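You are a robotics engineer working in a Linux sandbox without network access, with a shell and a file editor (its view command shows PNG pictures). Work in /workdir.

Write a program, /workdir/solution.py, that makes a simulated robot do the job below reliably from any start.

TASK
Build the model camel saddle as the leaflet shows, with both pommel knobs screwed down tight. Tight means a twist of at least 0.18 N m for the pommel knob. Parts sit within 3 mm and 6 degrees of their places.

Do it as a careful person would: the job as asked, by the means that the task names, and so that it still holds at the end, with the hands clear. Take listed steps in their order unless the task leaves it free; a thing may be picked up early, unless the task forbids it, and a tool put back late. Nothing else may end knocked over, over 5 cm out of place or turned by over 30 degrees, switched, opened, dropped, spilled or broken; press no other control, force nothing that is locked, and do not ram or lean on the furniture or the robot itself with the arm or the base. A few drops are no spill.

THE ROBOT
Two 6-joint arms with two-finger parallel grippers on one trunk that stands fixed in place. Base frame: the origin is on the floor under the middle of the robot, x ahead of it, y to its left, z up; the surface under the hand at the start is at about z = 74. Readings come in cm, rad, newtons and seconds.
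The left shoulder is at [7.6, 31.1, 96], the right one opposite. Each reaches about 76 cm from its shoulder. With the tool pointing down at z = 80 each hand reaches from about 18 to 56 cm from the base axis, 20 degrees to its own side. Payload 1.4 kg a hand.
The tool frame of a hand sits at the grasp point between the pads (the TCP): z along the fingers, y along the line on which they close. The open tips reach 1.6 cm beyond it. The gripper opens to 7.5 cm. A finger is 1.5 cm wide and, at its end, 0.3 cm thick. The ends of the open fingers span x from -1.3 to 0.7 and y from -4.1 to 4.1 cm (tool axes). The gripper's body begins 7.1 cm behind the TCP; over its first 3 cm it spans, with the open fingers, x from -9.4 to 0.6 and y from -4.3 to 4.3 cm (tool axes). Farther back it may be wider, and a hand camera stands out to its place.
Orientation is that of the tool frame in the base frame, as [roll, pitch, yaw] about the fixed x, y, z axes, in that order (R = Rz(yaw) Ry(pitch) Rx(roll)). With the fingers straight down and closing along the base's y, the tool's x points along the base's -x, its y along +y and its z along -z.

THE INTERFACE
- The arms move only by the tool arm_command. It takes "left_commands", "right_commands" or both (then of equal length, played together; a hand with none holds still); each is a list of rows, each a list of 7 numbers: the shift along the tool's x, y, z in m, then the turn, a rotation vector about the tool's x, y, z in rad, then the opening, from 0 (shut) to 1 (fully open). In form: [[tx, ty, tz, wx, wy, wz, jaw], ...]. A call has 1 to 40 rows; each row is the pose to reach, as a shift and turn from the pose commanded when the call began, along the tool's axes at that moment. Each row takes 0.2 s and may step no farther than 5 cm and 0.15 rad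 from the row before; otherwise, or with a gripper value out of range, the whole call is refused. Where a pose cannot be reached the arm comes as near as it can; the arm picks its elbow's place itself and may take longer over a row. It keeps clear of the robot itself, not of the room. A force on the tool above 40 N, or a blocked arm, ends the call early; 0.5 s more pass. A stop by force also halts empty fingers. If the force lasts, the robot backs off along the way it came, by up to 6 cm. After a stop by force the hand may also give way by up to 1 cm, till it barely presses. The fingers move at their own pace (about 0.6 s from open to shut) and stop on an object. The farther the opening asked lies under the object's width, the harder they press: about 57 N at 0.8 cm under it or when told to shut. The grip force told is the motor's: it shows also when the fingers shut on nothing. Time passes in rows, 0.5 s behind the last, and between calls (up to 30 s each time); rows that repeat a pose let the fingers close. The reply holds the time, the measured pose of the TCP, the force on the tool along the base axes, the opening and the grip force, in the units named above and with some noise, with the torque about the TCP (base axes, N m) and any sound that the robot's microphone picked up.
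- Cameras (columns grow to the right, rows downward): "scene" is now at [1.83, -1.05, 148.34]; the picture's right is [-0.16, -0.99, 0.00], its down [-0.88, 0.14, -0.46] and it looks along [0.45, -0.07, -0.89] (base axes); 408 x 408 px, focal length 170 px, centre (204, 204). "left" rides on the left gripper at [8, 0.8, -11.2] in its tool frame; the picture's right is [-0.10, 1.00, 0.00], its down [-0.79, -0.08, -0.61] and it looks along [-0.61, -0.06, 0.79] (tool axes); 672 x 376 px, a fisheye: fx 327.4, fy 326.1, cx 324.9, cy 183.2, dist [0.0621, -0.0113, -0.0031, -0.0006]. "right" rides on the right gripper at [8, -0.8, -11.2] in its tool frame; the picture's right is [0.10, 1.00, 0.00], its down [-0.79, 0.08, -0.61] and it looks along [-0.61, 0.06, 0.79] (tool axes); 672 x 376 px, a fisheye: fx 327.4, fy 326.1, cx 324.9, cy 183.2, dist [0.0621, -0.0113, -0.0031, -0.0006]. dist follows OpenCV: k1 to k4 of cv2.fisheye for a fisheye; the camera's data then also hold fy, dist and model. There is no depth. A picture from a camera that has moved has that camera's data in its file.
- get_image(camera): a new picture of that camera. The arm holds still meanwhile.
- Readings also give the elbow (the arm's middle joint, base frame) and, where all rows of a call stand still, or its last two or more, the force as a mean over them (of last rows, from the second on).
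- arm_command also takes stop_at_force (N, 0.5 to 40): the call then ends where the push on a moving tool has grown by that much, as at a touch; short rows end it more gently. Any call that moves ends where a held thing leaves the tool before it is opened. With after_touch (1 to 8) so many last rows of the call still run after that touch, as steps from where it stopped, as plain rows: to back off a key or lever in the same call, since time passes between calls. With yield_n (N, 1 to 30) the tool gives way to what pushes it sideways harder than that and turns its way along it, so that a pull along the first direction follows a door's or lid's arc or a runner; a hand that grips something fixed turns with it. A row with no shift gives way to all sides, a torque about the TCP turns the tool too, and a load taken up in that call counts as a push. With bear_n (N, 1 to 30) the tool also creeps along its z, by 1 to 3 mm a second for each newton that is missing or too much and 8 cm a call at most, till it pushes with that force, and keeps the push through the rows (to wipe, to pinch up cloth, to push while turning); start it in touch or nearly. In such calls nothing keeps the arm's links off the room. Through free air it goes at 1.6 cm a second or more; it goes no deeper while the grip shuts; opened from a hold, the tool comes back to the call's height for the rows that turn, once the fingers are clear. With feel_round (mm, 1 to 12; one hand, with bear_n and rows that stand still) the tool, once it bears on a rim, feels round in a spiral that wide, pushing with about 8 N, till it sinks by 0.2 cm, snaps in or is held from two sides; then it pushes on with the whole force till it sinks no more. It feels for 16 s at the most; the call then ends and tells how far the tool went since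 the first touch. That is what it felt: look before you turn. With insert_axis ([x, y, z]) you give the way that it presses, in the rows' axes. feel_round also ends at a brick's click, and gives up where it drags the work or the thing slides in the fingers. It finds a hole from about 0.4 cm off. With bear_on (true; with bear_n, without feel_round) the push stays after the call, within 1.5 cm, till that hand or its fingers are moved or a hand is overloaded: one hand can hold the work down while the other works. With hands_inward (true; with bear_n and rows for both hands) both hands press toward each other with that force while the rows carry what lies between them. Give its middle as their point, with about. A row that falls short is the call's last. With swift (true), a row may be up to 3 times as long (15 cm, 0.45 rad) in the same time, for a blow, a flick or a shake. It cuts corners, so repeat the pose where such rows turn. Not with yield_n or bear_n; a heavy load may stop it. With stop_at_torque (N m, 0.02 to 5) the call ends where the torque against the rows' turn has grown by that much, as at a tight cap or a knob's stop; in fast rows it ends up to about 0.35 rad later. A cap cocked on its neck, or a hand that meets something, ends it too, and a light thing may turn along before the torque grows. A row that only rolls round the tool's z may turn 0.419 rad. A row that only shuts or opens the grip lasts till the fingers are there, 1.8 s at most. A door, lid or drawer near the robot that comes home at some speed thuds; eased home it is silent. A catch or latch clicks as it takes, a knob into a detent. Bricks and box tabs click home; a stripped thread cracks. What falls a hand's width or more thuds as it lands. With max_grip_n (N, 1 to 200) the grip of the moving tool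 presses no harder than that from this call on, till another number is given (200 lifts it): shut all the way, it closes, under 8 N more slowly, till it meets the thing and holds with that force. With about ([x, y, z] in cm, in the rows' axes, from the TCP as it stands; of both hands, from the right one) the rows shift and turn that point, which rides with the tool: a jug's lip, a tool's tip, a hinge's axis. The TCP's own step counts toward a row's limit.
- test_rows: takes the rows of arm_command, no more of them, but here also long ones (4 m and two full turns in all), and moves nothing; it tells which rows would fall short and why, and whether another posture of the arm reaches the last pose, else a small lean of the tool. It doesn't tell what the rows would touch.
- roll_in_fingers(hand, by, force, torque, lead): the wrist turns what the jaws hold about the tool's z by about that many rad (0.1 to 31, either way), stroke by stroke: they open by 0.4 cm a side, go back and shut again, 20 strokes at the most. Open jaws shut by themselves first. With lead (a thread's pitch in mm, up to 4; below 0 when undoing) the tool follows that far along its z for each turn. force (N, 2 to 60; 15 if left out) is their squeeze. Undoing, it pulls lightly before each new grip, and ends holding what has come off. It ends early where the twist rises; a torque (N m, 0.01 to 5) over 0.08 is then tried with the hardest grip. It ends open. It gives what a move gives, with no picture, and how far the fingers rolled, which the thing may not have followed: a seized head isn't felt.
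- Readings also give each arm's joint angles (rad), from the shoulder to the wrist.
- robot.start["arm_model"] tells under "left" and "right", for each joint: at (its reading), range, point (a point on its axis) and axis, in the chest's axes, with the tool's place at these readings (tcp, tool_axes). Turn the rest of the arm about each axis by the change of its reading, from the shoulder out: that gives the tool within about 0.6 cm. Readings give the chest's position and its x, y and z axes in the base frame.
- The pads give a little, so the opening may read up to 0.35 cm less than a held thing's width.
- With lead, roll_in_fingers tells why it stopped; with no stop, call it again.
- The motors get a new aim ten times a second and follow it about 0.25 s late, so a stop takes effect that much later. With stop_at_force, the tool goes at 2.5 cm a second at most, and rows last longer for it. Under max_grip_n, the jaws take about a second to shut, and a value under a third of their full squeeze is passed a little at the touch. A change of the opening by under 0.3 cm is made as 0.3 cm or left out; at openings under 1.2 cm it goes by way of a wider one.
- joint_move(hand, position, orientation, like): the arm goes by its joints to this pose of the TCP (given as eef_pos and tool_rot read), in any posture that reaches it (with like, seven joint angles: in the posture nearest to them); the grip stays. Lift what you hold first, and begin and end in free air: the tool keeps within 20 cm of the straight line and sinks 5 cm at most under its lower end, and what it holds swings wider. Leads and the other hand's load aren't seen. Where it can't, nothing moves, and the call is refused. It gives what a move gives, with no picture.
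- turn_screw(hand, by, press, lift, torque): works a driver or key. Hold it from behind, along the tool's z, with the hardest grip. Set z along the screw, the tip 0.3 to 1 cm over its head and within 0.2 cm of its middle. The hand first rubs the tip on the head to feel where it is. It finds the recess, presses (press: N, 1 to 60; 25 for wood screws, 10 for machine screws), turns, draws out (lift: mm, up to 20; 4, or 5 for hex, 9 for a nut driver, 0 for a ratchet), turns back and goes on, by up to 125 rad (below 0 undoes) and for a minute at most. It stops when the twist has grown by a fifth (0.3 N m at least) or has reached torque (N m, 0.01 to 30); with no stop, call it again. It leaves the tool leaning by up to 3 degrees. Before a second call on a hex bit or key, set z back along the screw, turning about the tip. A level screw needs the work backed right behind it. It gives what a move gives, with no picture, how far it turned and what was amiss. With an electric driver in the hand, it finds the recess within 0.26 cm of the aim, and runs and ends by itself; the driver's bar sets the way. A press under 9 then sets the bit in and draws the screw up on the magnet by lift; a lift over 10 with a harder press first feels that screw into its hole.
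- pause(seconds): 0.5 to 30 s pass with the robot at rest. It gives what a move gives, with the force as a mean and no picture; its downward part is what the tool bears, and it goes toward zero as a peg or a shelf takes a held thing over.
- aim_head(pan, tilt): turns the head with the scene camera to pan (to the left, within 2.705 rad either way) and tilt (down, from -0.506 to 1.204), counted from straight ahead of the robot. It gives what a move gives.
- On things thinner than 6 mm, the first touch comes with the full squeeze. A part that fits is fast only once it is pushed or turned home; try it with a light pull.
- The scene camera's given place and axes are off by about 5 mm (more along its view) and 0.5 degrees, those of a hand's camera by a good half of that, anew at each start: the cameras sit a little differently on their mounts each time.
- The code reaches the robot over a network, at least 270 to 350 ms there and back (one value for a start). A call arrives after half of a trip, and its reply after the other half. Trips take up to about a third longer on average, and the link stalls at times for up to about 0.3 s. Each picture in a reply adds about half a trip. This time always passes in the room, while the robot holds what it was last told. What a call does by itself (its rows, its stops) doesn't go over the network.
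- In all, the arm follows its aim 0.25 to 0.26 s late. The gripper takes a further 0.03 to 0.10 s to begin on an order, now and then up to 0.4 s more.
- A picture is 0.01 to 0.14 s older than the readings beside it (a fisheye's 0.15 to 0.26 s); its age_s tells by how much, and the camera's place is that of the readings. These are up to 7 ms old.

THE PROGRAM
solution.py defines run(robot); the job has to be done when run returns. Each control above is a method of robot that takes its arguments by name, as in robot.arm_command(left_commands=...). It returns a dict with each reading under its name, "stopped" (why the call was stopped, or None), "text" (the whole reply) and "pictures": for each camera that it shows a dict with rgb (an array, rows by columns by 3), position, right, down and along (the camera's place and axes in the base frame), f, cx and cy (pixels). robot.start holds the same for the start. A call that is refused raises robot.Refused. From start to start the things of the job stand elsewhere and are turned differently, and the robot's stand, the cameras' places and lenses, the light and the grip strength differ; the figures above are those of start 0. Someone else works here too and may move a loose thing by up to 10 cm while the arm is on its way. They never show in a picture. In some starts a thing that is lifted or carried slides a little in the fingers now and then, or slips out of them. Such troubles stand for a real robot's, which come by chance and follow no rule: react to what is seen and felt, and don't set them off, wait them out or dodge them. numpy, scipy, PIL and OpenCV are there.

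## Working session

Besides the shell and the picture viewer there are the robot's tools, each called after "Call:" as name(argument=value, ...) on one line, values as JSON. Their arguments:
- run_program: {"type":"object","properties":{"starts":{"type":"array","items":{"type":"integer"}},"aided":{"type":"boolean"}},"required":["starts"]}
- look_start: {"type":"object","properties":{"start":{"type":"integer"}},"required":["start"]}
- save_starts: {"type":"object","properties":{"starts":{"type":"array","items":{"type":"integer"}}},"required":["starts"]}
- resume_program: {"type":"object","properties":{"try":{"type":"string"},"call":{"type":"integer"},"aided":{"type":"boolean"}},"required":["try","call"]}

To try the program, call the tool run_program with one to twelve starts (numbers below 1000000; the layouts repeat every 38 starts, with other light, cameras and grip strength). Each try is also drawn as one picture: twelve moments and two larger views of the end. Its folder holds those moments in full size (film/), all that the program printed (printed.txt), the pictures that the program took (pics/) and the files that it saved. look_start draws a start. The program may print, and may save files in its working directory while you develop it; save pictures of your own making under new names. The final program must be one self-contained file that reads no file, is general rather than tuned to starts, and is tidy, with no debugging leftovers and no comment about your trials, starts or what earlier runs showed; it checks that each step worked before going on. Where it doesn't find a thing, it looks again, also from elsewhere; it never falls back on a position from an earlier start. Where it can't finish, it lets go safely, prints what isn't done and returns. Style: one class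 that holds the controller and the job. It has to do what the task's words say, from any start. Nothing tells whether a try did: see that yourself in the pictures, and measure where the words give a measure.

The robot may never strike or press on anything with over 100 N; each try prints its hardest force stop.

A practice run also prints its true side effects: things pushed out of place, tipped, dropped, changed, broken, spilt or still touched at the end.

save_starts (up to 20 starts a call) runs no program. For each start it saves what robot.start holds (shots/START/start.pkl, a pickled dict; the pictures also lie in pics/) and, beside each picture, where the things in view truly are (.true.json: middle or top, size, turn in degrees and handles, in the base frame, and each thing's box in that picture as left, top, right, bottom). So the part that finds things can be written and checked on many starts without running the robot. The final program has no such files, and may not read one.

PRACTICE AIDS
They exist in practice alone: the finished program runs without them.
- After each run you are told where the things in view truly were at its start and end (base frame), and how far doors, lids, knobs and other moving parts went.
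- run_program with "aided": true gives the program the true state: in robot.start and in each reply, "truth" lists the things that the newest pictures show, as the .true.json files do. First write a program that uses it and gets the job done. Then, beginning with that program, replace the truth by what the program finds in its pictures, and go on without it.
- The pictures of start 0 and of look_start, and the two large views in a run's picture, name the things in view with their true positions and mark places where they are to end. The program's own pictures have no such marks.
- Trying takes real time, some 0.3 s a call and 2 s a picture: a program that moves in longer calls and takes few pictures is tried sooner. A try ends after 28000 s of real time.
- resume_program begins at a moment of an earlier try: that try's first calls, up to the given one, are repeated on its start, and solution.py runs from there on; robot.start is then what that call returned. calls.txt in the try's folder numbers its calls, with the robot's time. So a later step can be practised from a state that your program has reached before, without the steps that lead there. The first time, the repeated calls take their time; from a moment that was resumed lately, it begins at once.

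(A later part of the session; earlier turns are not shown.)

```bash
cd /workdir && cat src/1_geo.py src/2_arm.py src/3_parts.py
```

```text
"""Builds the model camel saddle: lattices, arches, seat, collars and knobs on the frame.

Lengths are in cm, angles in rad, poses are 4 x 4 matrices in the base frame.
"""
from contextlib import contextmanager
from itertools import chain, islice, product
from types import SimpleNamespace as Record

import cv2
import numpy as np
from scipy.spatial import ConvexHull
from scipy.spatial.transform import Rotation

# ---------------------------------------------------------------- poses

TABLE = 74.0
BOTH = (-1, 1)
UP = np.array([0.0, 0.0, 1.0])
DOWN = np.diag([-1.0, 1.0, -1.0])
inv = np.linalg.inv
norm = np.linalg.norm
rad = np.radians


def turn(vector):
    return cv2.Rodrigues(np.asarray(vector, float))[0]


def turn_vector(R):
    return Rotation.from_matrix(R).as_rotvec()


def rx(angle):
    return turn([angle, 0, 0])


def ry(angle):
    return turn([0, angle, 0])


def rz(angle):
    return turn([0, 0, angle])


def pose(p=(0, 0, 0), R=np.eye(3)):
    T = np.eye(4)
    T[:3, :3], T[:3, 3] = R, p
    return T


def twist(v):
    """The pose reached by shifting and turning at once."""
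    return pose(turn(v[3:] / 2) @ v[:3], turn(v[3:]))


def poses_of(shifts, turns):
    """Poses from arrays of shifts and turn vectors."""
    T = np.zeros(turns.shape[:-1] + (4, 4))
    T[..., :3, :3] = Rotation.from_rotvec(turns.reshape(-1, 3)).as_matrix().reshape(turns.shape + (3,))
    T[..., :3, 3], T[..., 3, 3] = shifts, 1
    return T


def untwist(T):
    return np.r_[T[:3, 3], turn_vector(T[:3, :3])]


def apply(T, points):
    return np.asarray(points, float) @ T[:3, :3].T + T[:3, 3]


def raised(T, dz):
    return pose([0, 0, dz]) @ T


def between(A, B, share):
    return pose(A[:3, 3] + share * (B[:3, 3] - A[:3, 3]),
                A[:3, :3] @ turn(share * turn_vector(A[:3, :3].T @ B[:3, :3])))


def gap(A, B):
    """The distance and the angle between two poses."""
    step = untwist(inv(A) @ B)
    return norm(step[:3]), norm(step[3:])


def heading(T):
    return np.arctan2(T[1, 0], T[0, 0])


def wrap(angle, period=2 * np.pi):
    return (angle + period / 2) % period - period / 2


def unit(v):
    return v / np.maximum(norm(v, axis=-1, keepdims=True), 1e-12)


def axes_across(v):
    return np.linalg.svd(v[None])[2][1:]


# ---------------------------------------------------------------- shapes


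def solid(points, sharp=rad(55)):
    """A convex solid; its edges carry the normals of their faces and a mark if they are sharp."""
    points = np.asarray(points, float)
    hull = ConvexHull(points)
    normals = hull.equations[:, :3]
    edges = []
    for i, neighbours in enumerate(hull.neighbors):
        for k, j in enumerate(neighbours):
            if j > i and normals[i] @ normals[j] < 0.9999:
                a, b = points[np.delete(hull.simplices[i], k)]
                edges.append((a, b, normals[i], normals[j], int(normals[i] @ normals[j] < np.cos(sharp))))
    corners = points[hull.vertices]
    middle = (corners.min(0) + corners.max(0)) / 2
    return Record(planes=np.unique(hull.equations.round(5), axis=0), edges=edges, corners=corners,
                  middle=middle, radius=norm(corners - middle, axis=1).max())


def box(middle, size, bevel=0.0):
    signs = np.array([[x, y, z] for x in (-1, 1) for y in (-1, 1) for z in (-1, 1)])
    half = np.array(size) / 2
    if not bevel:
        return solid(middle + signs * half)
    steps = np.vstack([np.eye(3), unit(1 - np.eye(3))])
    return solid(np.vstack([middle + signs * (half - bevel + bevel * step) for step in steps]))


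def ring(radius, z, middle=(0, 0), sides=20):
    angles = np.arange(sides) * 2 * np.pi / sides
    return np.c_[middle[0] + radius * np.cos(angles), middle[1] + radius * np.sin(angles), np.full(sides, z)]


def lathe(profile, sharp=rad(55)):
    return solid(np.vstack([ring(radius, z) for radius, z in profile]), sharp)


def rod(a, b, radius):
    a, b = np.array(a, float), np.array(b, float)
    rim = ring(radius, 0, sides=8)[:, :2] @ axes_across(b - a)
    return solid(np.vstack([a + rim, b + rim]), np.pi)


def rim_of_hole(loop):
    """The edges round a dark opening in an upward face; the loop runs anticlockwise."""
    loop = np.asarray(loop, float)
    return [(a, b, UP, unit(np.cross(UP, b - a)), 2) for a, b in zip(loop, np.roll(loop, -1, 0))]


def rectangle(x, y, z, length, width):
    return [(x + i * length / 2, y + j * width / 2, z) for i, j in ((-1, -1), (1, -1), (1, 1), (-1, 1))]


def depth_in(piece, points):
    """How far the points lie inside the solid; outside it, minus their distance or less."""
    return -(points @ piece.planes[:, :3].T + piece.planes[:, 3]).max(-1)


def cloud_of(solids, spacing):
    """Points on the surfaces of the solids."""
    points = []
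    for piece in solids:
        axes = [np.linspace(a, b, int((b - a) / spacing) + 2)
                for a, b in zip(piece.corners.min(0), piece.corners.max(0))]
        grid = np.stack(np.meshgrid(*axes), -1).reshape(-1, 3)
        depth = depth_in(piece, grid)
        points += [np.linspace(a, b, int(norm(b - a) / spacing) + 2) for a, b, *_ in piece.edges]
        points.append(grid[(depth > -0.05) & (depth < 0.7 * spacing)])
    points = np.vstack(points)
    return points[np.unique(np.rint(points / (0.6 * spacing)), axis=0, return_index=True)[1]]


def shape(solids, holes=(), hidden=(), spacing=0.3):
    """A rigid shape with points along its outer edges. Hidden solids only block the view and the way."""
    rows = []
    for a, b, n1, n2, kind in [edge for piece in solids for edge in piece.edges] + list(holes):
        length = norm(b - a)
        count = max(1, int(round(length / spacing)))
        if length > 0.12:
            for t in (np.arange(count) + 0.5) / count:
                rows.append(np.r_[a + t * (b - a), (b - a) / length, n1, n2, kind, length / count])
    rows = np.array(rows)
    P, N1, N2 = rows[:, :3], rows[:, 6:9], rows[:, 9:12]
    keep = np.ones(len(rows), bool)
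    for piece in solids:
        for n, m in ((N1, N2), (N2, N1)):
            inward = unit(m - n * (m * n).sum(1, keepdims=True))
            keep &= (depth_in(piece, P + 0.02 * n - 0.01 * inward) < 0.005) | (rows[:, 12] == 2)
    rows = rows[keep]
    solids = list(solids) + list(hidden)
    return Record(solids=solids, P=rows[:, :3], along=rows[:, 3:6], N1=rows[:, 6:9], N2=rows[:, 9:12],
                  kind=rows[:, 12].astype(int), length=rows[:, 13], cloud=cloud_of(solids, 2.5 * spacing),
                  hull=solid(np.vstack([piece.corners for piece in solids])), dark=True)


def first_hit(eye, points, bodies):
    """Where the rays from the eye first meet one of the (shape, pose) bodies; 1 is at the points."""
    hit = np.full(len(points), np.inf)
    for form, T in bodies:
        back = inv(T)
        origin = apply(back, eye)
        rays = apply(back, points) - origin
        units = unit(rays)
        for piece in form.solids:
            to = piece.middle - origin
            near = np.flatnonzero(to @ to - np.maximum(units @ to, 0) ** 2 < piece.radius ** 2)
            if len(near):
                slope = rays[near] @ piece.planes[:, :3].T
                slope[np.abs(slope) < 1e-9] = 1e-9
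                t = -(piece.planes[:, :3] @ origin + piece.planes[:, 3]) / slope
                enter = np.where(slope < 0, t, 0).max(1)
                leave = np.where(slope > 0, t, np.inf).min(1)
                hit[near] = np.minimum(hit[near], np.where(enter < leave, enter, np.inf))
    return hit


# ---------------------------------------------------------------- the arm

UPPER_ARM, FOREARM, CRANK, WRIST = 26.4, np.hypot(24.5, 6), np.arctan2(6, 24.5), 7.4
HAND = np.array([4.4, 0, 16.63])
LOWEST = np.array([-2.5, -1.536, 0.035, -1.536, -1.536, -2.059])
HIGHEST = np.array([2.5, 2.059, 3.054, 1.536, 1.536, 2.059])
FULL_OPENING = 7.5


def shoulder_of(side):
    return np.array([6.0, 30.0 * side, 96.0])


def links_of(side, joints):
    """The elbow, the two wrist joints and the tool's axes."""
    swing, lift, bend, nod, tilt, roll = joints
    angles = np.array([lift, lift + bend - CRANK, lift + bend + nod])
    lengths = np.array([UPPER_ARM, FOREARM, WRIST])
    out, up = 2 + np.cumsum(lengths * np.sin(angles)), np.cumsum(lengths * np.cos(angles))
    points = shoulder_of(side) + np.array([out * np.cos(swing), out * np.sin(swing), up]).T
    return points, rz(swing) @ ry(angles[2] - np.pi) @ rx(tilt) @ rz(roll) @ DOWN


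def tool_of(side, joints):
    points, R = links_of(side, joints)
    return pose(points[2] + R @ HAND, R)


def joints_of(side, T):
    """Joint angles for one or many tool poses; the elbow is straight where a pose is too far."""
    x, y, z = np.moveaxis(T[..., :3, 3] - T[..., :3, :3] @ HAND - shoulder_of(side), -1, 0)
    swing = np.arctan2(y, x)
    c, s = np.cos(swing)[..., None], np.sin(swing)[..., None]
    first, second, third = np.moveaxis(T[..., :3, :3] @ DOWN, -2, 0)
    first, second = c * first + s * second, c * second - s * first
    lean = np.arctan2(first[..., 2], third[..., 2])
    out, up = np.hypot(x, y) - 2 + WRIST * np.sin(lean), z + WRIST * np.cos(lean)
    elbow = np.arccos(np.clip((out ** 2 + up ** 2 - UPPER_ARM ** 2 - FOREARM ** 2) / (2 * UPPER_ARM * FOREARM), -1, 1))
    lift = np.arctan2(out, up) - np.arctan2(FOREARM * np.sin(elbow), UPPER_ARM + FOREARM * np.cos(elbow))
    return np.stack([swing, lift, elbow + CRANK, lean + np.pi - lift - elbow - CRANK,
                     -np.arcsin(np.clip(second[..., 2], -1, 1)), np.arctan2(second[..., 0], second[..., 1])], -1)


def slack(joints):
    """How far the joints are from their limits and the elbow from being stretched."""
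    return np.minimum(np.minimum(joints - LOWEST, HIGHEST - joints).min(-1), (joints[..., 2] - CRANK - 0.1) / 2)


def finger_shape():
    """One finger, its pad at y = 0."""
    levels = [[(x, y, z) for x in (front, back) for y in (0, thickness)] for z, front, back, thickness in
              ((1.53, 0.63, -0.61, 0.26), (-1.39, 0.82, -2.71, 0.63), (-5.0, 0.88, -5.02, 2.07))]
    form = shape([solid(levels[0] + levels[1], np.pi), solid(levels[1] + levels[2], np.pi)],
                 hidden=[box([-4.25, 1.1, -6.05], [10.3, 2.2, 2.1])], spacing=0.15)
    form.length[form.P[:, 2] < -4.3] = 0
    return form


FINGER = finger_shape()
PALM = box([-4.2, 0, -8.6], [10.8, 9.0, 3.2])
HAND_BODY = [PALM, box([-4.4, 0, -16], [7.4, 7.4, 12]),
             solid([(x, 2.3 * s, z) for s in BOTH
                    for x, z in ((10.6, -14), (10, -11.3), (7.2, -9.4), (-1, -10), (-1, -17))])]
BEAM_FRONT, BEAM_TOP = 16.1, 85.4
BEAM = shape([box([BEAM_FRONT - 4, 0, BEAM_TOP - 3], [8, 88, 6])]
             + [rod([6, 30 * s, 85], [6, 30 * s, 99], 6.5) for s in BOTH], spacing=0.5)
BEAM_SHADE = shape([box([BEAM_FRONT - 13.5, 0, BEAM_TOP - 2.5], [30, 88, 6])], spacing=5)
HAND_MARKS = np.array([[x, y * s, z] for s in BOTH for x, y, z in
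                       ((10.4, 2.3, -11.5), (0.9, 5.95, -5), (0.9, 5.95, -7.1), (-9.4, 5.95, -6), (0.65, 4, 1.5))])


def finger_poses(width):
    return [pose([0, s * width / 2, 0], np.diag([1, s, 1])) for s in BOTH]


def hand_solids(width, load=()):
    """The planes and corners of the hand's solids in the tool's axes; `load` lists the held (shape, pose)."""
    parts = [(piece, T) for piece in FINGER.solids for T in finger_poses(width)]
    parts += [(piece, np.eye(4)) for piece in HAND_BODY] + [(form.hull, T) for form, T in load]
    corners = [apply(T, piece.corners) for piece, T in parts]
    boxes = np.array([(points.min(0), points.max(0)) for points in corners])
    return Record(planes=[piece.planes @ inv(T) for piece, T in parts], corners=np.vstack(corners),
                  boxes=boxes, low=boxes[:, 0].min(0), high=boxes[:, 1].max(0))


def within(points, low, high):
    """The columns of `points` that lie between the bounds."""
    return points[:, ((points > low[:, None]) & (points < high[:, None])).all(0)]


def clearance(links, tool, hand, cloud, enough):
    """The arm's distance from the cloud and from the table, up to `enough`."""
    R, tip = tool[:3, :3], tool[:3, 3]
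    room = min(enough, (hand.corners @ R[2]).min() + tip[2] - TABLE + 0.3)
    local = within(R.T @ cloud.T - (tip @ R)[:, None], hand.low - room, hand.high + room)
    for planes, (low, high) in zip(hand.planes, hand.boxes):
        near = within(local, low - room, high + room)
        if near.size:
            room = min(room, (planes[:, :3] @ near + planes[:, 3:]).max(0).min())
    high = cloud[cloud[:, 2] > links[:, 2].min() - 5 - room]
    for a, b, radius in ((links[0], links[1], 5.0), (links[1], links[2], 4.2)):
        if len(high):
            along = np.clip((high - a) @ (b - a) / ((b - a) @ (b - a)), 0, 1)
            room = min(room, norm(high - a - along[:, None] * (b - a), axis=1).min() - radius)
    return room


def arm_cloud(side, joints, hand):
    """Points on an arm and its hand, for the other arm to keep away from."""
    links, R = links_of(side, joints)
    spine = np.vstack([np.linspace(links[0], links[1], 9), links[2]])
    skin = (spine[:, None] + 4.5 * np.vstack([np.eye(3), -np.eye(3)])).reshape(-1, 3)
    return np.vstack([skin] + [apply(tool_of(side, joints), np.stack(np.meshgrid(*np.linspace(low, high, 4).T), -1))
                               .reshape(-1, 3) for low, high in hand.boxes])


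def joint_path(side, corners, step, turn_step):
    """Joint angles along the straight ways between the corners, in steps of limited length and turn."""
    path = []
    for a, b in zip(corners, corners[1:]):
        poses = [tool_of(side, joints) for joints in np.linspace(a, b, 6)]
        gaps = np.array([gap(A, B) for A, B in zip(poses, poses[1:])]).max(0) * 5
        path += list(np.linspace(a, b, int(max(gaps[0] / step, gaps[1] / turn_step)) + 2)[1:])
    return path
# ---------------------------------------------------------------- the things

DIAMOND = 2.635


def frame_shape():
    rails = [box([0, 6 * s, 1.2], [24.98, 3.26, 2.4], 0.2) for s in BOTH]
    bars = [box([11 * s, 0, 0.7], [1.85, 10, 1.4], 0.15) for s in BOTH]
    mortises = [edge for i in BOTH for j in BOTH for x, length, width in ((8.8, 1.38, 1.8), (5.0, 1.74, 1.0))
                for edge in rim_of_hole(rectangle(i * x, j * 6.0, 2.4, length, width))]
    return shape(rails + bars, mortises)


def lattice_shape():
    bars = [box([0, 0, 6.69], [13.58, 1.28, 1.14]), box([0, 0, 1.9], [13.54, 1.28, 0.8])]
    sticks = [rod([3.05 * s - 2.42 * t, 0, 2.35], [3.05 * s + 2.42 * t, 0, 6.17], 0.31) for s in BOTH for t in BOTH]
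    return shape(bars + sticks, hidden=[box([5 * s, 0, 0.75], [1.6, 0.9, 1.5]) for s in BOTH])


def arch_shape():
    outlines = ([(4.84, 1.5), (7.16, 1.5), (7.16, 6.73), (4.84, 6.46), (4.84, 5.96)],
                [(4.84, 5.96), (7.16, 6.73), (2.6, 11.28), (0, 11.28), (0, 9.0)])
    legs = [solid([(0.865 * t, s * y, z) for y, z in outline for t in BOTH]) for outline in outlines for s in BOTH]
    post = [lathe([(0.78, 11.2), (0.78, 15.0)]), lathe([(0.3, 14.9), (0.3, 16.35), (0.18, 16.55)])]
    return shape(legs + post, hidden=[box([0, 6 * s, 0.75], [1.3, 1.75, 1.5]) for s in BOTH])


def seat_shape():
    half = [(10.78, 0), (10.78, 1.69), (9.78, 2.69), (8.8, 2.69), (7.8, 2.69), (6.8, 2.69), (6.8, 0)]
    outer = half + [(x, -y) for x, y in half[5:0:-1]]
    inner = ring(0.93, 0, (8.8, 0), 12)[:, :2]
    ends = [solid([(s * x, y, z) for x, y in (outer[k - 1], outer[k], inner[k - 1], inner[k]) for z in (0, 1.14)])
            for k in range(12) for s in BOTH]
    diamond = np.array([[1, 0, 0], [0, 0.92, 0], [-1, 0, 0], [0, -0.92, 0]])
    pattern = [edge for x in DIAMOND * np.arange(-2, 3) for loop in (0.71 * diamond, 1.29 * diamond[::-1])
               for edge in rim_of_hole(loop + [x, 0, 2.7])]
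    return shape(ends + [box([0, 0, 0.57], [13.6, 5.38, 1.14]), box([0, 0, 1.65], [13.03, 5.13, 2], 0.45)], pattern)


def grasps(spots, pitches, yaws=(0,), leans=(0,)):
    """(cost, tool on taking, tool when holding) in the thing's axes, for spots (x, y, z, cost) and angles in degrees.

    The pitch is forward, about the closing line. A lean is sideways: the thing follows it once it is lifted.
    """
    return [(spot[3] + abs(pitch) / 100 + (pitch / 50) ** 2 + abs(yaw) / 80 + abs(lean) / 10,
             *(pose(spot[:3], rx(rad(angle)) @ rz(rad(yaw)) @ ry(-rad(pitch)) @ DOWN) for angle in (lean, 0)))
            for spot, pitch, yaw, lean in product(spots, pitches, yaws, leans)]


def kind(name, form, hue, turns=2, holds=(), width=0.0, entry=0.0, rise=0.0):
    """A kind of thing.

    `hue`: how red and how yellow it is (None for white); `turns`: the count of its poses that look alike;
    `width`: the jaws' opening on it; `entry`: the depth of its fit; `rise`: the height it is fitted from.
    """
    opening = min(width + 2.4, FULL_OPENING)
    turns = np.array([pose(R=rz(2 * np.pi * i / turns)) for i in range(turns)])
    holds = sorted(holds, key=lambda hold: hold[0])
    takes, gives = (np.array([turns @ hold[i] for hold in holds]) for i in (1, 2))
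    return Record(name=name, form=form, hue=hue, turns=turns, round=len(turns) > 2, entry=entry, rise=rise,
                  costs=np.array([hold[0] for hold in holds]), takes=takes, gives=gives,
                  awkward=np.zeros(gives.shape[:2]), slots=[], falls=[],
                  width=width, opening=opening, hand=hand_solids(opening))


def on_end(sort, T):
    """Whether a thing at this pose looks alike from all sides."""
    return sort.round and abs(T[2, 2]) > 0.9


FRAME = kind("frame", frame_shape(), (0.27, 0.09), width=3.2,
             holds=grasps([(x, 6 * s, 2.0, abs(x) / 8) for x in (0, -3, 3, -6) for s in BOTH], (-20, 0, 20, 35, 45)))
LATTICE = kind("side lattice", lattice_shape(), (0.22, 0.08), width=1.22, entry=1.5, rise=3.6,
               holds=grasps([(x, 0, 6.7, abs(x + 1.5) / 5) for x in (-1.5, 0, -3.5, -5.3, 2)], range(-20, 61, 10))
               + grasps([(-1.5, 0, 6.7, 1.2), (-5.3, 0, 6.7, 1.6)], (0, 20, 40), leans=(-22, -15, -8, 8, 15, 22)))
ARCH = kind("arch", arch_shape(), (0.2, 0.3), width=1.56, entry=1.5, rise=3.6,
            holds=grasps([(0, 0, 13.4, 0)], (-15, 0, 15, 30, 45, 55, 63, 70, 77), (0, -30, 30, -55, 55)))
SEAT = kind("seat", seat_shape(), (0.36, -0.04), width=5.3, entry=3.75, rise=6.3,
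            holds=grasps([(x, 0, 1.95, abs(x + 3) / 5) for x in (-3, -4.8, -1, 1, 4)], range(-20, 51, 10)))
ROUND_GRASPS = (grasps([(0, 0, 2.3, 0)], (-35, -20, 0, 15, 30, 45, 55)) + grasps([(0, 0, 3.1, 1)], (-20, 0))
                + grasps([(-0.8, 0, 3.0, 1)], (46, 49, 53, 58)))
FALLEN_GRASPS = (grasps([(0.8, 0, 2.9, 4)], (-41, -37)) + grasps([(-0.7, 0, 2.3, 2)], (72, 90, 115))
                 + grasps([(0.7, 0, 1.2, 0)], (-128,)))
COLLAR = kind("collar", shape([lathe([(1.05, 0), (1.14, 0.1), (1.16, 2.88), (1.06, 3.0)], np.pi)], spacing=0.2),
              (0.17, 0.47), turns=16, width=2.25, entry=2.5, rise=5.05, holds=ROUND_GRASPS + FALLEN_GRASPS)
KNOB = kind("knob", shape([lathe([(1.13, 0), (1.13, 1.63)]),
                           lathe([(1.55, 1.53), (1.67, 1.8), (1.67, 2.76), (0.99, 3.14)], rad(80))]),
            (0.2, 0.15), turns=16, width=3.3, entry=1.05, rise=3.2, holds=ROUND_GRASPS + FALLEN_GRASPS)
ARCH_RACK = kind("arch rack", shape([box([0, 0, 1.32], [11, 15.92, 2.64], 0.16)]), (0.07, -0.04))
LATTICE_RACK = kind("lattice rack", shape([box([0, 0, 1.28], [14.94, 9.96, 2.56])]), (0.07, -0.04))
LEAFLET = kind("leaflet", shape([solid([(21.05 * s, y + t, z) for s in BOTH for t in (0, 0.3)
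                                        for y, z in ((-9.5, 0.5), (5.25, 26.55))])], spacing=0.7), None, turns=1)
LEAFLET.form.dark = False
UPRIGHT = KNOB.gives[0, 0]
HOOKS = np.array([half_turn @ pose([8.8 * i - 0.15, 3.85 * j, 1.9], DOWN)
                  for half_turn, i, j in product(SEAT.turns, BOTH, BOTH)])

# Costs of fitting, by grasp and turn: a hand that is pitched far or faces outward looks over the frame.
SEAT.awkward += 50 * np.maximum(-SEAT.gives[..., 2, 0] - 0.2, 0) ** 2
ARCH.awkward += 6 * np.maximum(ARCH.gives[..., 0, 2] / ARCH.gives[..., 2, 2] - 0.3, 0)
ARCH.awkward[(ARCH.awkward > 1.3) | (ARCH.gives[..., 2, 2] > -0.5)] = np.inf
ARCH.awkward += 50 * np.maximum(ARCH.gives[..., 2, 2] + 0.85, 0) ** 2
# A camera that does not stand out beyond a lattice's end sees only its upper bar.
LATTICE.awkward += 0.4 * np.clip(9.3 - np.abs(LATTICE.gives[..., 0, :] @ [8, 0, -11.2, 1]), 0, 3)

# How round parts may lie after a fall: on their side or, a knob, on its head.
COLLAR.falls = [pose([-1.5, 0, 1.15], ry(rad(90)))]
KNOB.falls = [pose([-1.5, 0, 1.07], ry(rad(72))), pose([-1.5, 0, 1.67], ry(rad(90))), pose([0, 0, 3.14], ry(np.pi))]

# Where parts stand in the axes of what carries them.
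RACKS = [(ARCH_RACK, ARCH, [pose([3.2 * s, 0, 1.1]) for s in BOTH]),
         (LATTICE_RACK, LATTICE, [pose([0, 3.0 * s, 1.1]) for s in BOTH])]
KNOB_SEAT = 16.4
LATTICE.slots = [pose([0, 6 * s, 0.9]) for s in BOTH]
ARCH.slots = [half_turn @ pose([-8.8, 0, 0.9]) for half_turn in ARCH.turns]
SEAT.slots = [pose([0, 0, 12.2])]
COLLAR.slots = [pose([8.8 * s, 0, 13.4]) for s in BOTH]
KNOB.slots = [pose([8.8 * s, 0, KNOB_SEAT]) for s in BOTH]
STEPS = (LATTICE, ARCH, SEAT, COLLAR, KNOB)
```

```bash
cd /workdir && sed -n 56,146p src/4_cam.py; cat src/5_fit.py; sed -n 30,114p src/6_find.py
```

```text
def lookup(image, pixels):
    count = pixels.size // 2
    grid = np.resize(pixels.astype(np.float32), (count // 512 + 1, 512, 2))
    values = cv2.remap(image, grid, None, cv2.INTER_LINEAR, borderMode=cv2.BORDER_REPLICATE)
    return values.reshape(-1, *image.shape[2:])[:count].reshape(pixels.shape[:-1] + image.shape[2:])


def visible_edges(view, form, T, others=(), most=500):
    """The edge points of a shape that the view shows.

    The normals point away from the shape or onto a top face; `sign` is 1 where that side has to be the brighter one.
    """
    eye = view.T[:3, 3]
    to_eye = unit(apply(inv(T), eye) - form.P)
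    f1, f2 = (form.N1 * to_eye).sum(1), (form.N2 * to_eye).sum(1)
    outline = (f1 > 0) != (f2 > 0)
    index = np.flatnonzero(outline | (form.kind > 0) & (f1 > 0.08) & (f2 > 0.08) | (form.kind == 2) & (f1 > 0.08))
    to_camera = inv(view.T) @ T
    pixels = project(view, apply(to_camera, form.P[index]))
    index = index[usable(view, pixels)]
    index = index[np.linspace(0, len(index), min(len(index), 2 * most), endpoint=False).astype(int)]
    out = unit(np.cross(form.along[index], to_eye[index]))
    out *= np.sign((out * (form.N1[index] + form.N2[index])).sum(1, keepdims=True) + 1e-9)
    N1, N2 = form.N1[index], form.N2[index]
    lit = (form.kind[index] == 2) | ~outline[index] & (np.maximum(N1[:, 2], N2[:, 2]) > 0.9)
    out[lit] = -np.where(N1[:, 2:] > 0.9, N2, N1)[lit]
    bodies = [(form, T), *others]
    lifted = form.P[index] + 0.03 * unit(N1 + N2) + 0.03 * out * outline[index, None]
    hit = first_hit(eye, apply(T, lifted), bodies)
    seen = hit > 0.998
    index, out, lit, hit = index[seen], out[seen], lit[seen], hit[seen]
    P = form.P[index]
    sign = (lit | outline[index] & np.isinf(hit) & form.dark & over_table(view, apply(T, P))).astype(float)
    pixels = project(view, apply(to_camera, P))
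    step = (project(view, apply(to_camera, P + 0.01 * form.along[index])) - pixels) * 100
    normal = unit(step[:, ::-1] * [1, -1])
    side = ((project(view, apply(to_camera, P + 0.01 * out)) - pixels) * normal).sum(1, keepdims=True)
    weight = np.clip(norm(step, axis=1) * form.length[index] / 4, 0, 1)
    weight *= np.where(sign > 0, 1.0, np.where(outline[index], 0.6, 0.4))
    return Record(index=index, P=P, pixels=pixels, normal=normal * np.sign(side + 1e-12), sign=sign, weight=weight)


def edge_candidates(view, edges, reach):
    """Up to four steps of colour along each edge point's normal: their offsets and strengths (0 to 1)."""
    offsets = np.arange(-reach - 1.5, reach + 2)
    across = edges.normal[:, None, None] * offsets[None, :, None, None]
    along = (edges.normal[:, ::-1] * [1, -1])[:, None, None] * np.array([-1.5, 0, 1.5])[None, None, :, None]
    profile = lookup(view.colours, edges.pixels[:, None, None] + across + along).mean(2)
    change = np.diff(profile, axis=1)
    steep = norm(change, axis=2)
    steep *= (edges.sign[:, None] == 0) | (change @ GREY > 0)
    levels = np.log(profile + 25)
    contrast = norm(levels[:, 3:] - levels[:, :-3], axis=2) / np.sqrt(3)
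    left, mid, right = steep[:, :-2], steep[:, 1:-1], steep[:, 2:]
    peak = np.where((mid >= left) & (mid > right), contrast, 0)
    place = offsets[1:-2] + 0.5 + 0.5 * (right - left) / np.maximum(2 * mid - left - right, 1e-6)
    best = np.argsort(-peak, axis=1)[:, :4]
    place, peak = np.take_along_axis(place, best, 1), np.take_along_axis(peak, best, 1)
    place[peak == 0] = 0
    peak *= usable(view, edges.pixels[:, None] + edges.normal[:, None] * place[..., None])
    return place, peak ** 2 / (peak ** 2 + 0.12 ** 2)


def covered(view, pieces, margin):
    """The pixels that show one of the (solid, pose in the camera's axes) or lie within the margin of one."""
    mask = np.zeros(view.rgb.shape[:2], np.uint8)
    for piece, T in pieces:
        points = apply(T, np.vstack([np.linspace(a, b, 6) for a, b, *_ in piece.edges]))
        points = points[points[:, 2] > 0.5]
        if len(points):
            cv2.fillConvexPoly(mask, cv2.convexHull(np.int32(project(view, points) + 0.5)), 1)
    return cv2.dilate(mask, np.ones((2 * margin + 1,) * 2, np.uint8)) > 0


def hidden_by_hand(view, mount, width):
    """The pixels of a hand camera that the fingers and the palm cover."""
    back = inv(mount)
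    pieces = [(piece, back @ T) for piece in FINGER.solids for T in finger_poses(width)]
    pieces += [(box([-4, 0, -7.9], [11.2, width + 3.6, 1.4]), back), (box([-4, 0, -9.2], [10, 7, 2.8]), back)]
    return covered(view, pieces, 3)


def hidden_by_robot(view, arms):
    """The pixels of the scene camera that the beam and the (side, joints) arms cover."""
    pieces = [(piece, np.eye(4)) for piece in BEAM.solids]
    for side, joints in arms:
        spine = np.vstack([shoulder_of(side), links_of(side, joints)[0]])
        pieces += [(rod(a, b, 5), np.eye(4)) for a, b in zip(spine, spine[1:])]
        pieces += [(piece, tool_of(side, joints)) for piece in HAND_BODY + FINGER.solids]
    return covered(view, [(piece, inv(view.T) @ T) for piece, T in pieces], 2)
def freedom(*sigmas):
    """Columns that span a body's possible shifts and turns, in its own axes, one sigma each."""
    return np.diag(sigmas)[:, np.array(sigmas) > 0]


def adjoint(T):
    """Carries a small shift and turn from the axes of T to the axes that T is given in."""
    R, p = T[:3, :3], T[:3, 3]
    return np.block([[R, np.cross(p, R.T).T], [np.zeros((3, 3)), R]])


def fit_edges(view, movers, camera, others=(), reaches=(8, 4, 2), start=0.0):
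    """Moves bodies and camera till the bodies' edges lie on those in the picture.

    A mover is (shape, pose, span). A span, like `camera`, turns the common state (one sigma a unit)
    into a shift and turn in the body's own axes. Returns the state, its covariance, the poses,
    and for each mover the amount of edge in view and the amount found, by direction.
    """
    spans = [mover[2] for mover in movers] + [camera]
    origins = [mover[1] for mover in movers] + [view.T]
    state = np.zeros(camera.shape[1]) + start
    view = Record(**vars(view))

    def placed():
        return [T @ twist(span @ state) for T, span in zip(origins, spans)]

    for reach in reaches:
        *poses, view.T = placed()
        bodies = [(mover[0], T) for mover, T in zip(movers, poses)]
        found = {}
        for i, (form, T) in enumerate(bodies):
            edges = visible_edges(view, form, T, bodies[:i] + bodies[i + 1:] + list(others))
            if len(edges.P):
                found[i] = (edges, *edge_candidates(view, edges, reach))
        for width in np.geomspace(reach * 0.6, max(reach * 0.25, 0.7), 4):
            *poses, view.T = placed()
            H, g = np.eye(len(state)), -state
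            hits, amounts = np.zeros((2, len(movers), 2, 2))
            for i, (edges, place, strength) in found.items():
                to_camera = inv(view.T) @ poses[i]
                X = apply(to_camera, edges.P)
                pixels = project(view, X)
                slope = ((project(view, X + 0.01 * np.eye(3)[:, None]) - pixels) * edges.normal).sum(-1).T * 100
                miss = place - ((pixels - edges.pixels) * edges.normal).sum(1, keepdims=True)
                belief = strength * np.exp(-0.5 * (miss / width) ** 2)
                weight = belief / (belief.sum(1, keepdims=True) + 0.15) * edges.weight[:, None] / (2 * width) ** 2
                own = slope @ to_camera[:3, :3]
                J = np.c_[own, np.cross(edges.P, own)] @ spans[i] - np.c_[slope, np.cross(X, slope)] @ camera
                H += J.T @ (J * weight.sum(1, keepdims=True))
                g = g + J.T @ (weight * miss).sum(1)
                facing = edges.normal * np.sqrt(edges.weight)[:, None]
                amounts[i] = facing.T @ facing
                miss /= np.maximum(0.06 * view.focal[0] / norm(X, axis=1, keepdims=True), 1)
                hits[i] = facing.T @ (facing * (strength * np.exp(-0.5 * miss ** 2)).max(1, keepdims=True))
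            state += np.linalg.solve(H, g)
    *poses, eye = placed()
    return Record(state=state, spread=inv(H), cost=state @ state, poses=poses, camera=eye, hits=hits, amounts=amounts,
                  **vars(tally(hits, amounts)))


def tally(hits, amounts):
    """The amount of edge in view and the share of it that was found, in all and in the worst direction."""
    hits, amounts = hits.sum(0), amounts.sum(0) + 1e-6 * np.eye(2)
    return Record(amount=amounts.trace(), share=hits.trace() / amounts.trace(),
                  worst=np.linalg.eigvals(inv(amounts) @ hits).real.min())


def grade_of(fit):
    return fit.share + fit.worst - fit.cost / 120


def fit_one(view, form, T, span, others=(), reaches=(8, 4, 2)):
    """Fits one body while the camera stays."""
    return fit_edges(view, [(form, T, span)], 0 * span, others, reaches)


def scan_edges(view, bodies, shifts, blur, others=()):
    """For each shift of the bodies, how well their outline runs along steps of brightness in the picture."""
    seen = [visible_edges(view, *body, bodies[:i] + bodies[i + 1:] + list(others), most=60)
            for i, body in enumerate(bodies)]
    points = np.vstack([apply(T, edges.P) for (_, T), edges in zip(bodies, seen)])
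    normal, sign, weight = (np.concatenate([getattr(edges, name) for edges in seen])
                            for name in ("normal", "sign", "weight"))
    if not weight.any():
        return np.zeros(len(shifts))
    grey = cv2.GaussianBlur(np.log(view.colours @ GREY + 25), (0, 0), blur)
    slopes = np.dstack(np.gradient(grey)[::-1]) * 2.5 * np.hypot(blur, 0.8)
    pixels = project(view, apply(inv(view.T), points + shifts[:, None]))
    step = (lookup(slopes, pixels) * normal).sum(-1)
    step = np.where(sign > 0, step, 0.6 * np.abs(step))
    return np.where(usable(view, pixels), step / (np.abs(step) + 0.25), 0.15) @ weight / weight.sum()


def search_edges(view, bodies, main, span, turns=(0.0,), others=(), keep=3):
    """The likeliest motions of the bodies within a shift of `span` and the turns about the main one."""
    middle = bodies[main][1][:3, 3]
    per_pixel = norm(view.T[:3, 3] - middle) / view.focal[0]
    step = max(span / 10, 1.2 * per_pixel)
    line = np.arange(-int(span / step), int(span / step) + 1) * step
    shifts = np.array(list(product(line, line))) @ axes_across(UP + unit(view.T[:3, 3] - middle))
    spins = [pose(middle, rz(angle)) @ pose(-middle) for angle in turns]
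    scores = np.array([scan_edges(view, [(form, spin @ T) for form, T in bodies], shifts, 0.6 * step / per_pixel, others)
                       for spin in spins])
    best = []
    for _ in range(keep):
        i, j = np.unravel_index(scores.argmax(), scores.shape)
        best.append(pose(shifts[j]) @ spins[i])
        scores[max(i - 1, 0):i + 2, norm(shifts - shifts[j], axis=1) < 2.5 * step] = -np.inf
    return best


def state_for(view, mover, camera, motion):
    """The smallest state that shows the mover as if it had made the motion."""
    _, T, span = mover
    relative = span - adjoint(inv(T) @ view.T) @ camera
    across = axes_across(apply(inv(T), view.T[:3, 3]))
    rows = np.block([[across, np.zeros((2, 3))], [np.zeros(3), T[2, :3]]])
    return np.linalg.pinv(rows @ relative) @ rows @ untwist(inv(T) @ motion @ T)
def tint_of(view, ground):
    """How dark, how red and how yellow each pixel is beside the colour of the ground."""
    red, green, blue = np.moveaxis(np.log((view.colours + 12) / (ground + 12)), -1, 0).astype(np.float32)
    return -blue, red - green, green - blue


def likeness(tint, hue):
    """How much each pixel looks like a thing of that hue, from 0 to 1."""
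    dark, red, yellow = tint
    if hue is None:
        return np.clip((0.5 - dark) * 5, 0, 1) * np.clip(-yellow * 15 - 0.3, 0, 1)
    depth = np.maximum(dark, 0.4)
    miss = np.hypot(red / depth - hue[0], yellow / depth - hue[1]) / 0.12
    return np.clip((dark - 0.25) * 4, 0, 1) * (0.25 + 0.75 * np.exp(-0.5 * miss ** 2))


def find_table(view):
    """An upright prism on the table's outline: the hull of the largest patch of its colour."""
    points = table_grid(1, (5, 125), (-90, 90))
    pixels = pixels_of(view, points)
    dark, red, yellow = lookup(np.dstack(tint_of(view, table_colour(view))), pixels).T
    glare = lookup(view.colours, pixels)[:, 1] > 240
    plain = usable(view, pixels) & (dark < 0.75) & (red < 0.17) & (yellow < 0.25) & ((yellow > -0.08) | glare)
    plain = cv2.morphologyEx(np.uint8(plain).reshape(180, 120), cv2.MORPH_OPEN, np.ones((3, 3), np.uint8))
    patches = cv2.connectedComponents(plain)[1].ravel()
    if not patches.any():
        raise RuntimeError("the table is not in view")
    top = points[patches == np.bincount(patches)[1:].argmax() + 1]
    return solid(np.vstack([top - 99 * UP, top + 99 * UP]))


def spots_on(table, step):
    """Places on the table where a thing may stand, also those in front that the robot hides from its head."""
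    spots = table_grid(step)
    return spots[np.maximum(depth_in(table, spots), depth_in(table, spots + [6, 0, 0])) > 2]


def colour_test(view, parts, others):
    """A function that tells, for shifts of a pose of the (kind, local pose) parts, how well the picture's colours fit.

    It returns the likeness within the parts' outline and the likeness just outside it.
    """
    tint = tint_of(view, surroundings(view) if parts[0][0].round else table_colour(view))
    known = covered(view, [(piece, inv(view.T) @ T) for form, T in others if form is not BEAM_SHADE
                           for piece in form.solids], 1)
    known |= ~usable(view, np.indices(view.size).T, 0)
    maps, samples = [], []
    for sort, local in parts:
        cloud = sort.form.cloud[sort.form.cloud[:, 2] > 0.9]
        maps.append(cv2.GaussianBlur(np.where(known, 0.2, likeness(tint, sort.hue)).astype(np.float32), (0, 0), 0.7))
        samples.append(apply(local, cloud[np.linspace(0, len(cloud) - 1, 100 // (len(parts) + 1)).astype(int)]))
    corners = np.vstack([apply(local, sort.form.hull.corners) for sort, local in parts])
    corners = corners[np.unique((corners @ unit(box([0, 0, 0], [2, 2, 2], 1).corners + 0.01).T).argmax(0))]
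    directions = ring(1, 0, sides=12)[:, :2]
    anything = np.max(maps, 0)

    def test(T, shifts):
        inside = np.mean([lookup(image, pixels_of(view, apply(T, points) + shifts[:, None])).mean(1)
                          for image, points in zip(maps, samples)], 0)
        pixels = pixels_of(view, apply(T, corners) + shifts[:, None])
        margin = 1 + 0.8 * view.focal[0] / norm(T[:3, 3] + shifts - view.T[:3, 3], axis=1)
        rim = np.take_along_axis(pixels, (pixels @ directions.T).argmax(1)[..., None], 1) + margin[:, None, None] * directions
        rim = np.hstack([rim + share * (np.roll(rim, 1, 1) - rim) for share in (0.25, 0.75)])
        return inside, lookup(anything, rim).mean(1)

    return test


def find(view, parts, spots, others):
    """The best pose of the (kind, local pose) parts on one of the spots of the table, and its grade; 0 if there is none.

    Colours propose poses; each is then fitted to the picture's edges and has to stand that test.
    """
    main, rest = parts[0]
    spots = spots[usable(view, pixels_of(view, spots + 1.5 * UP), -30)]
    spots = spots[first_hit(view.T[:3, 3], spots + [4, 0, 1.5], [(BEAM_SHADE, np.eye(4))]) > 1]
    if not len(spots):
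        return None, 0.0
    test = colour_test(view, parts, others)
    even = main not in (LEAFLET, KNOB) and norm(sum(local[:2, 3] for _, local in parts)) < 2
    period = np.pi if even else 2 * np.pi
    step = rad(30 if main.round else 10)
    angles = np.zeros(1) if on_end(main, rest) else np.arange(0, period - 0.01, step)
    scores = np.array([np.subtract(*test(pose(R=rz(angle)), spots)) for angle in angles])
    if main is LEAFLET:
```

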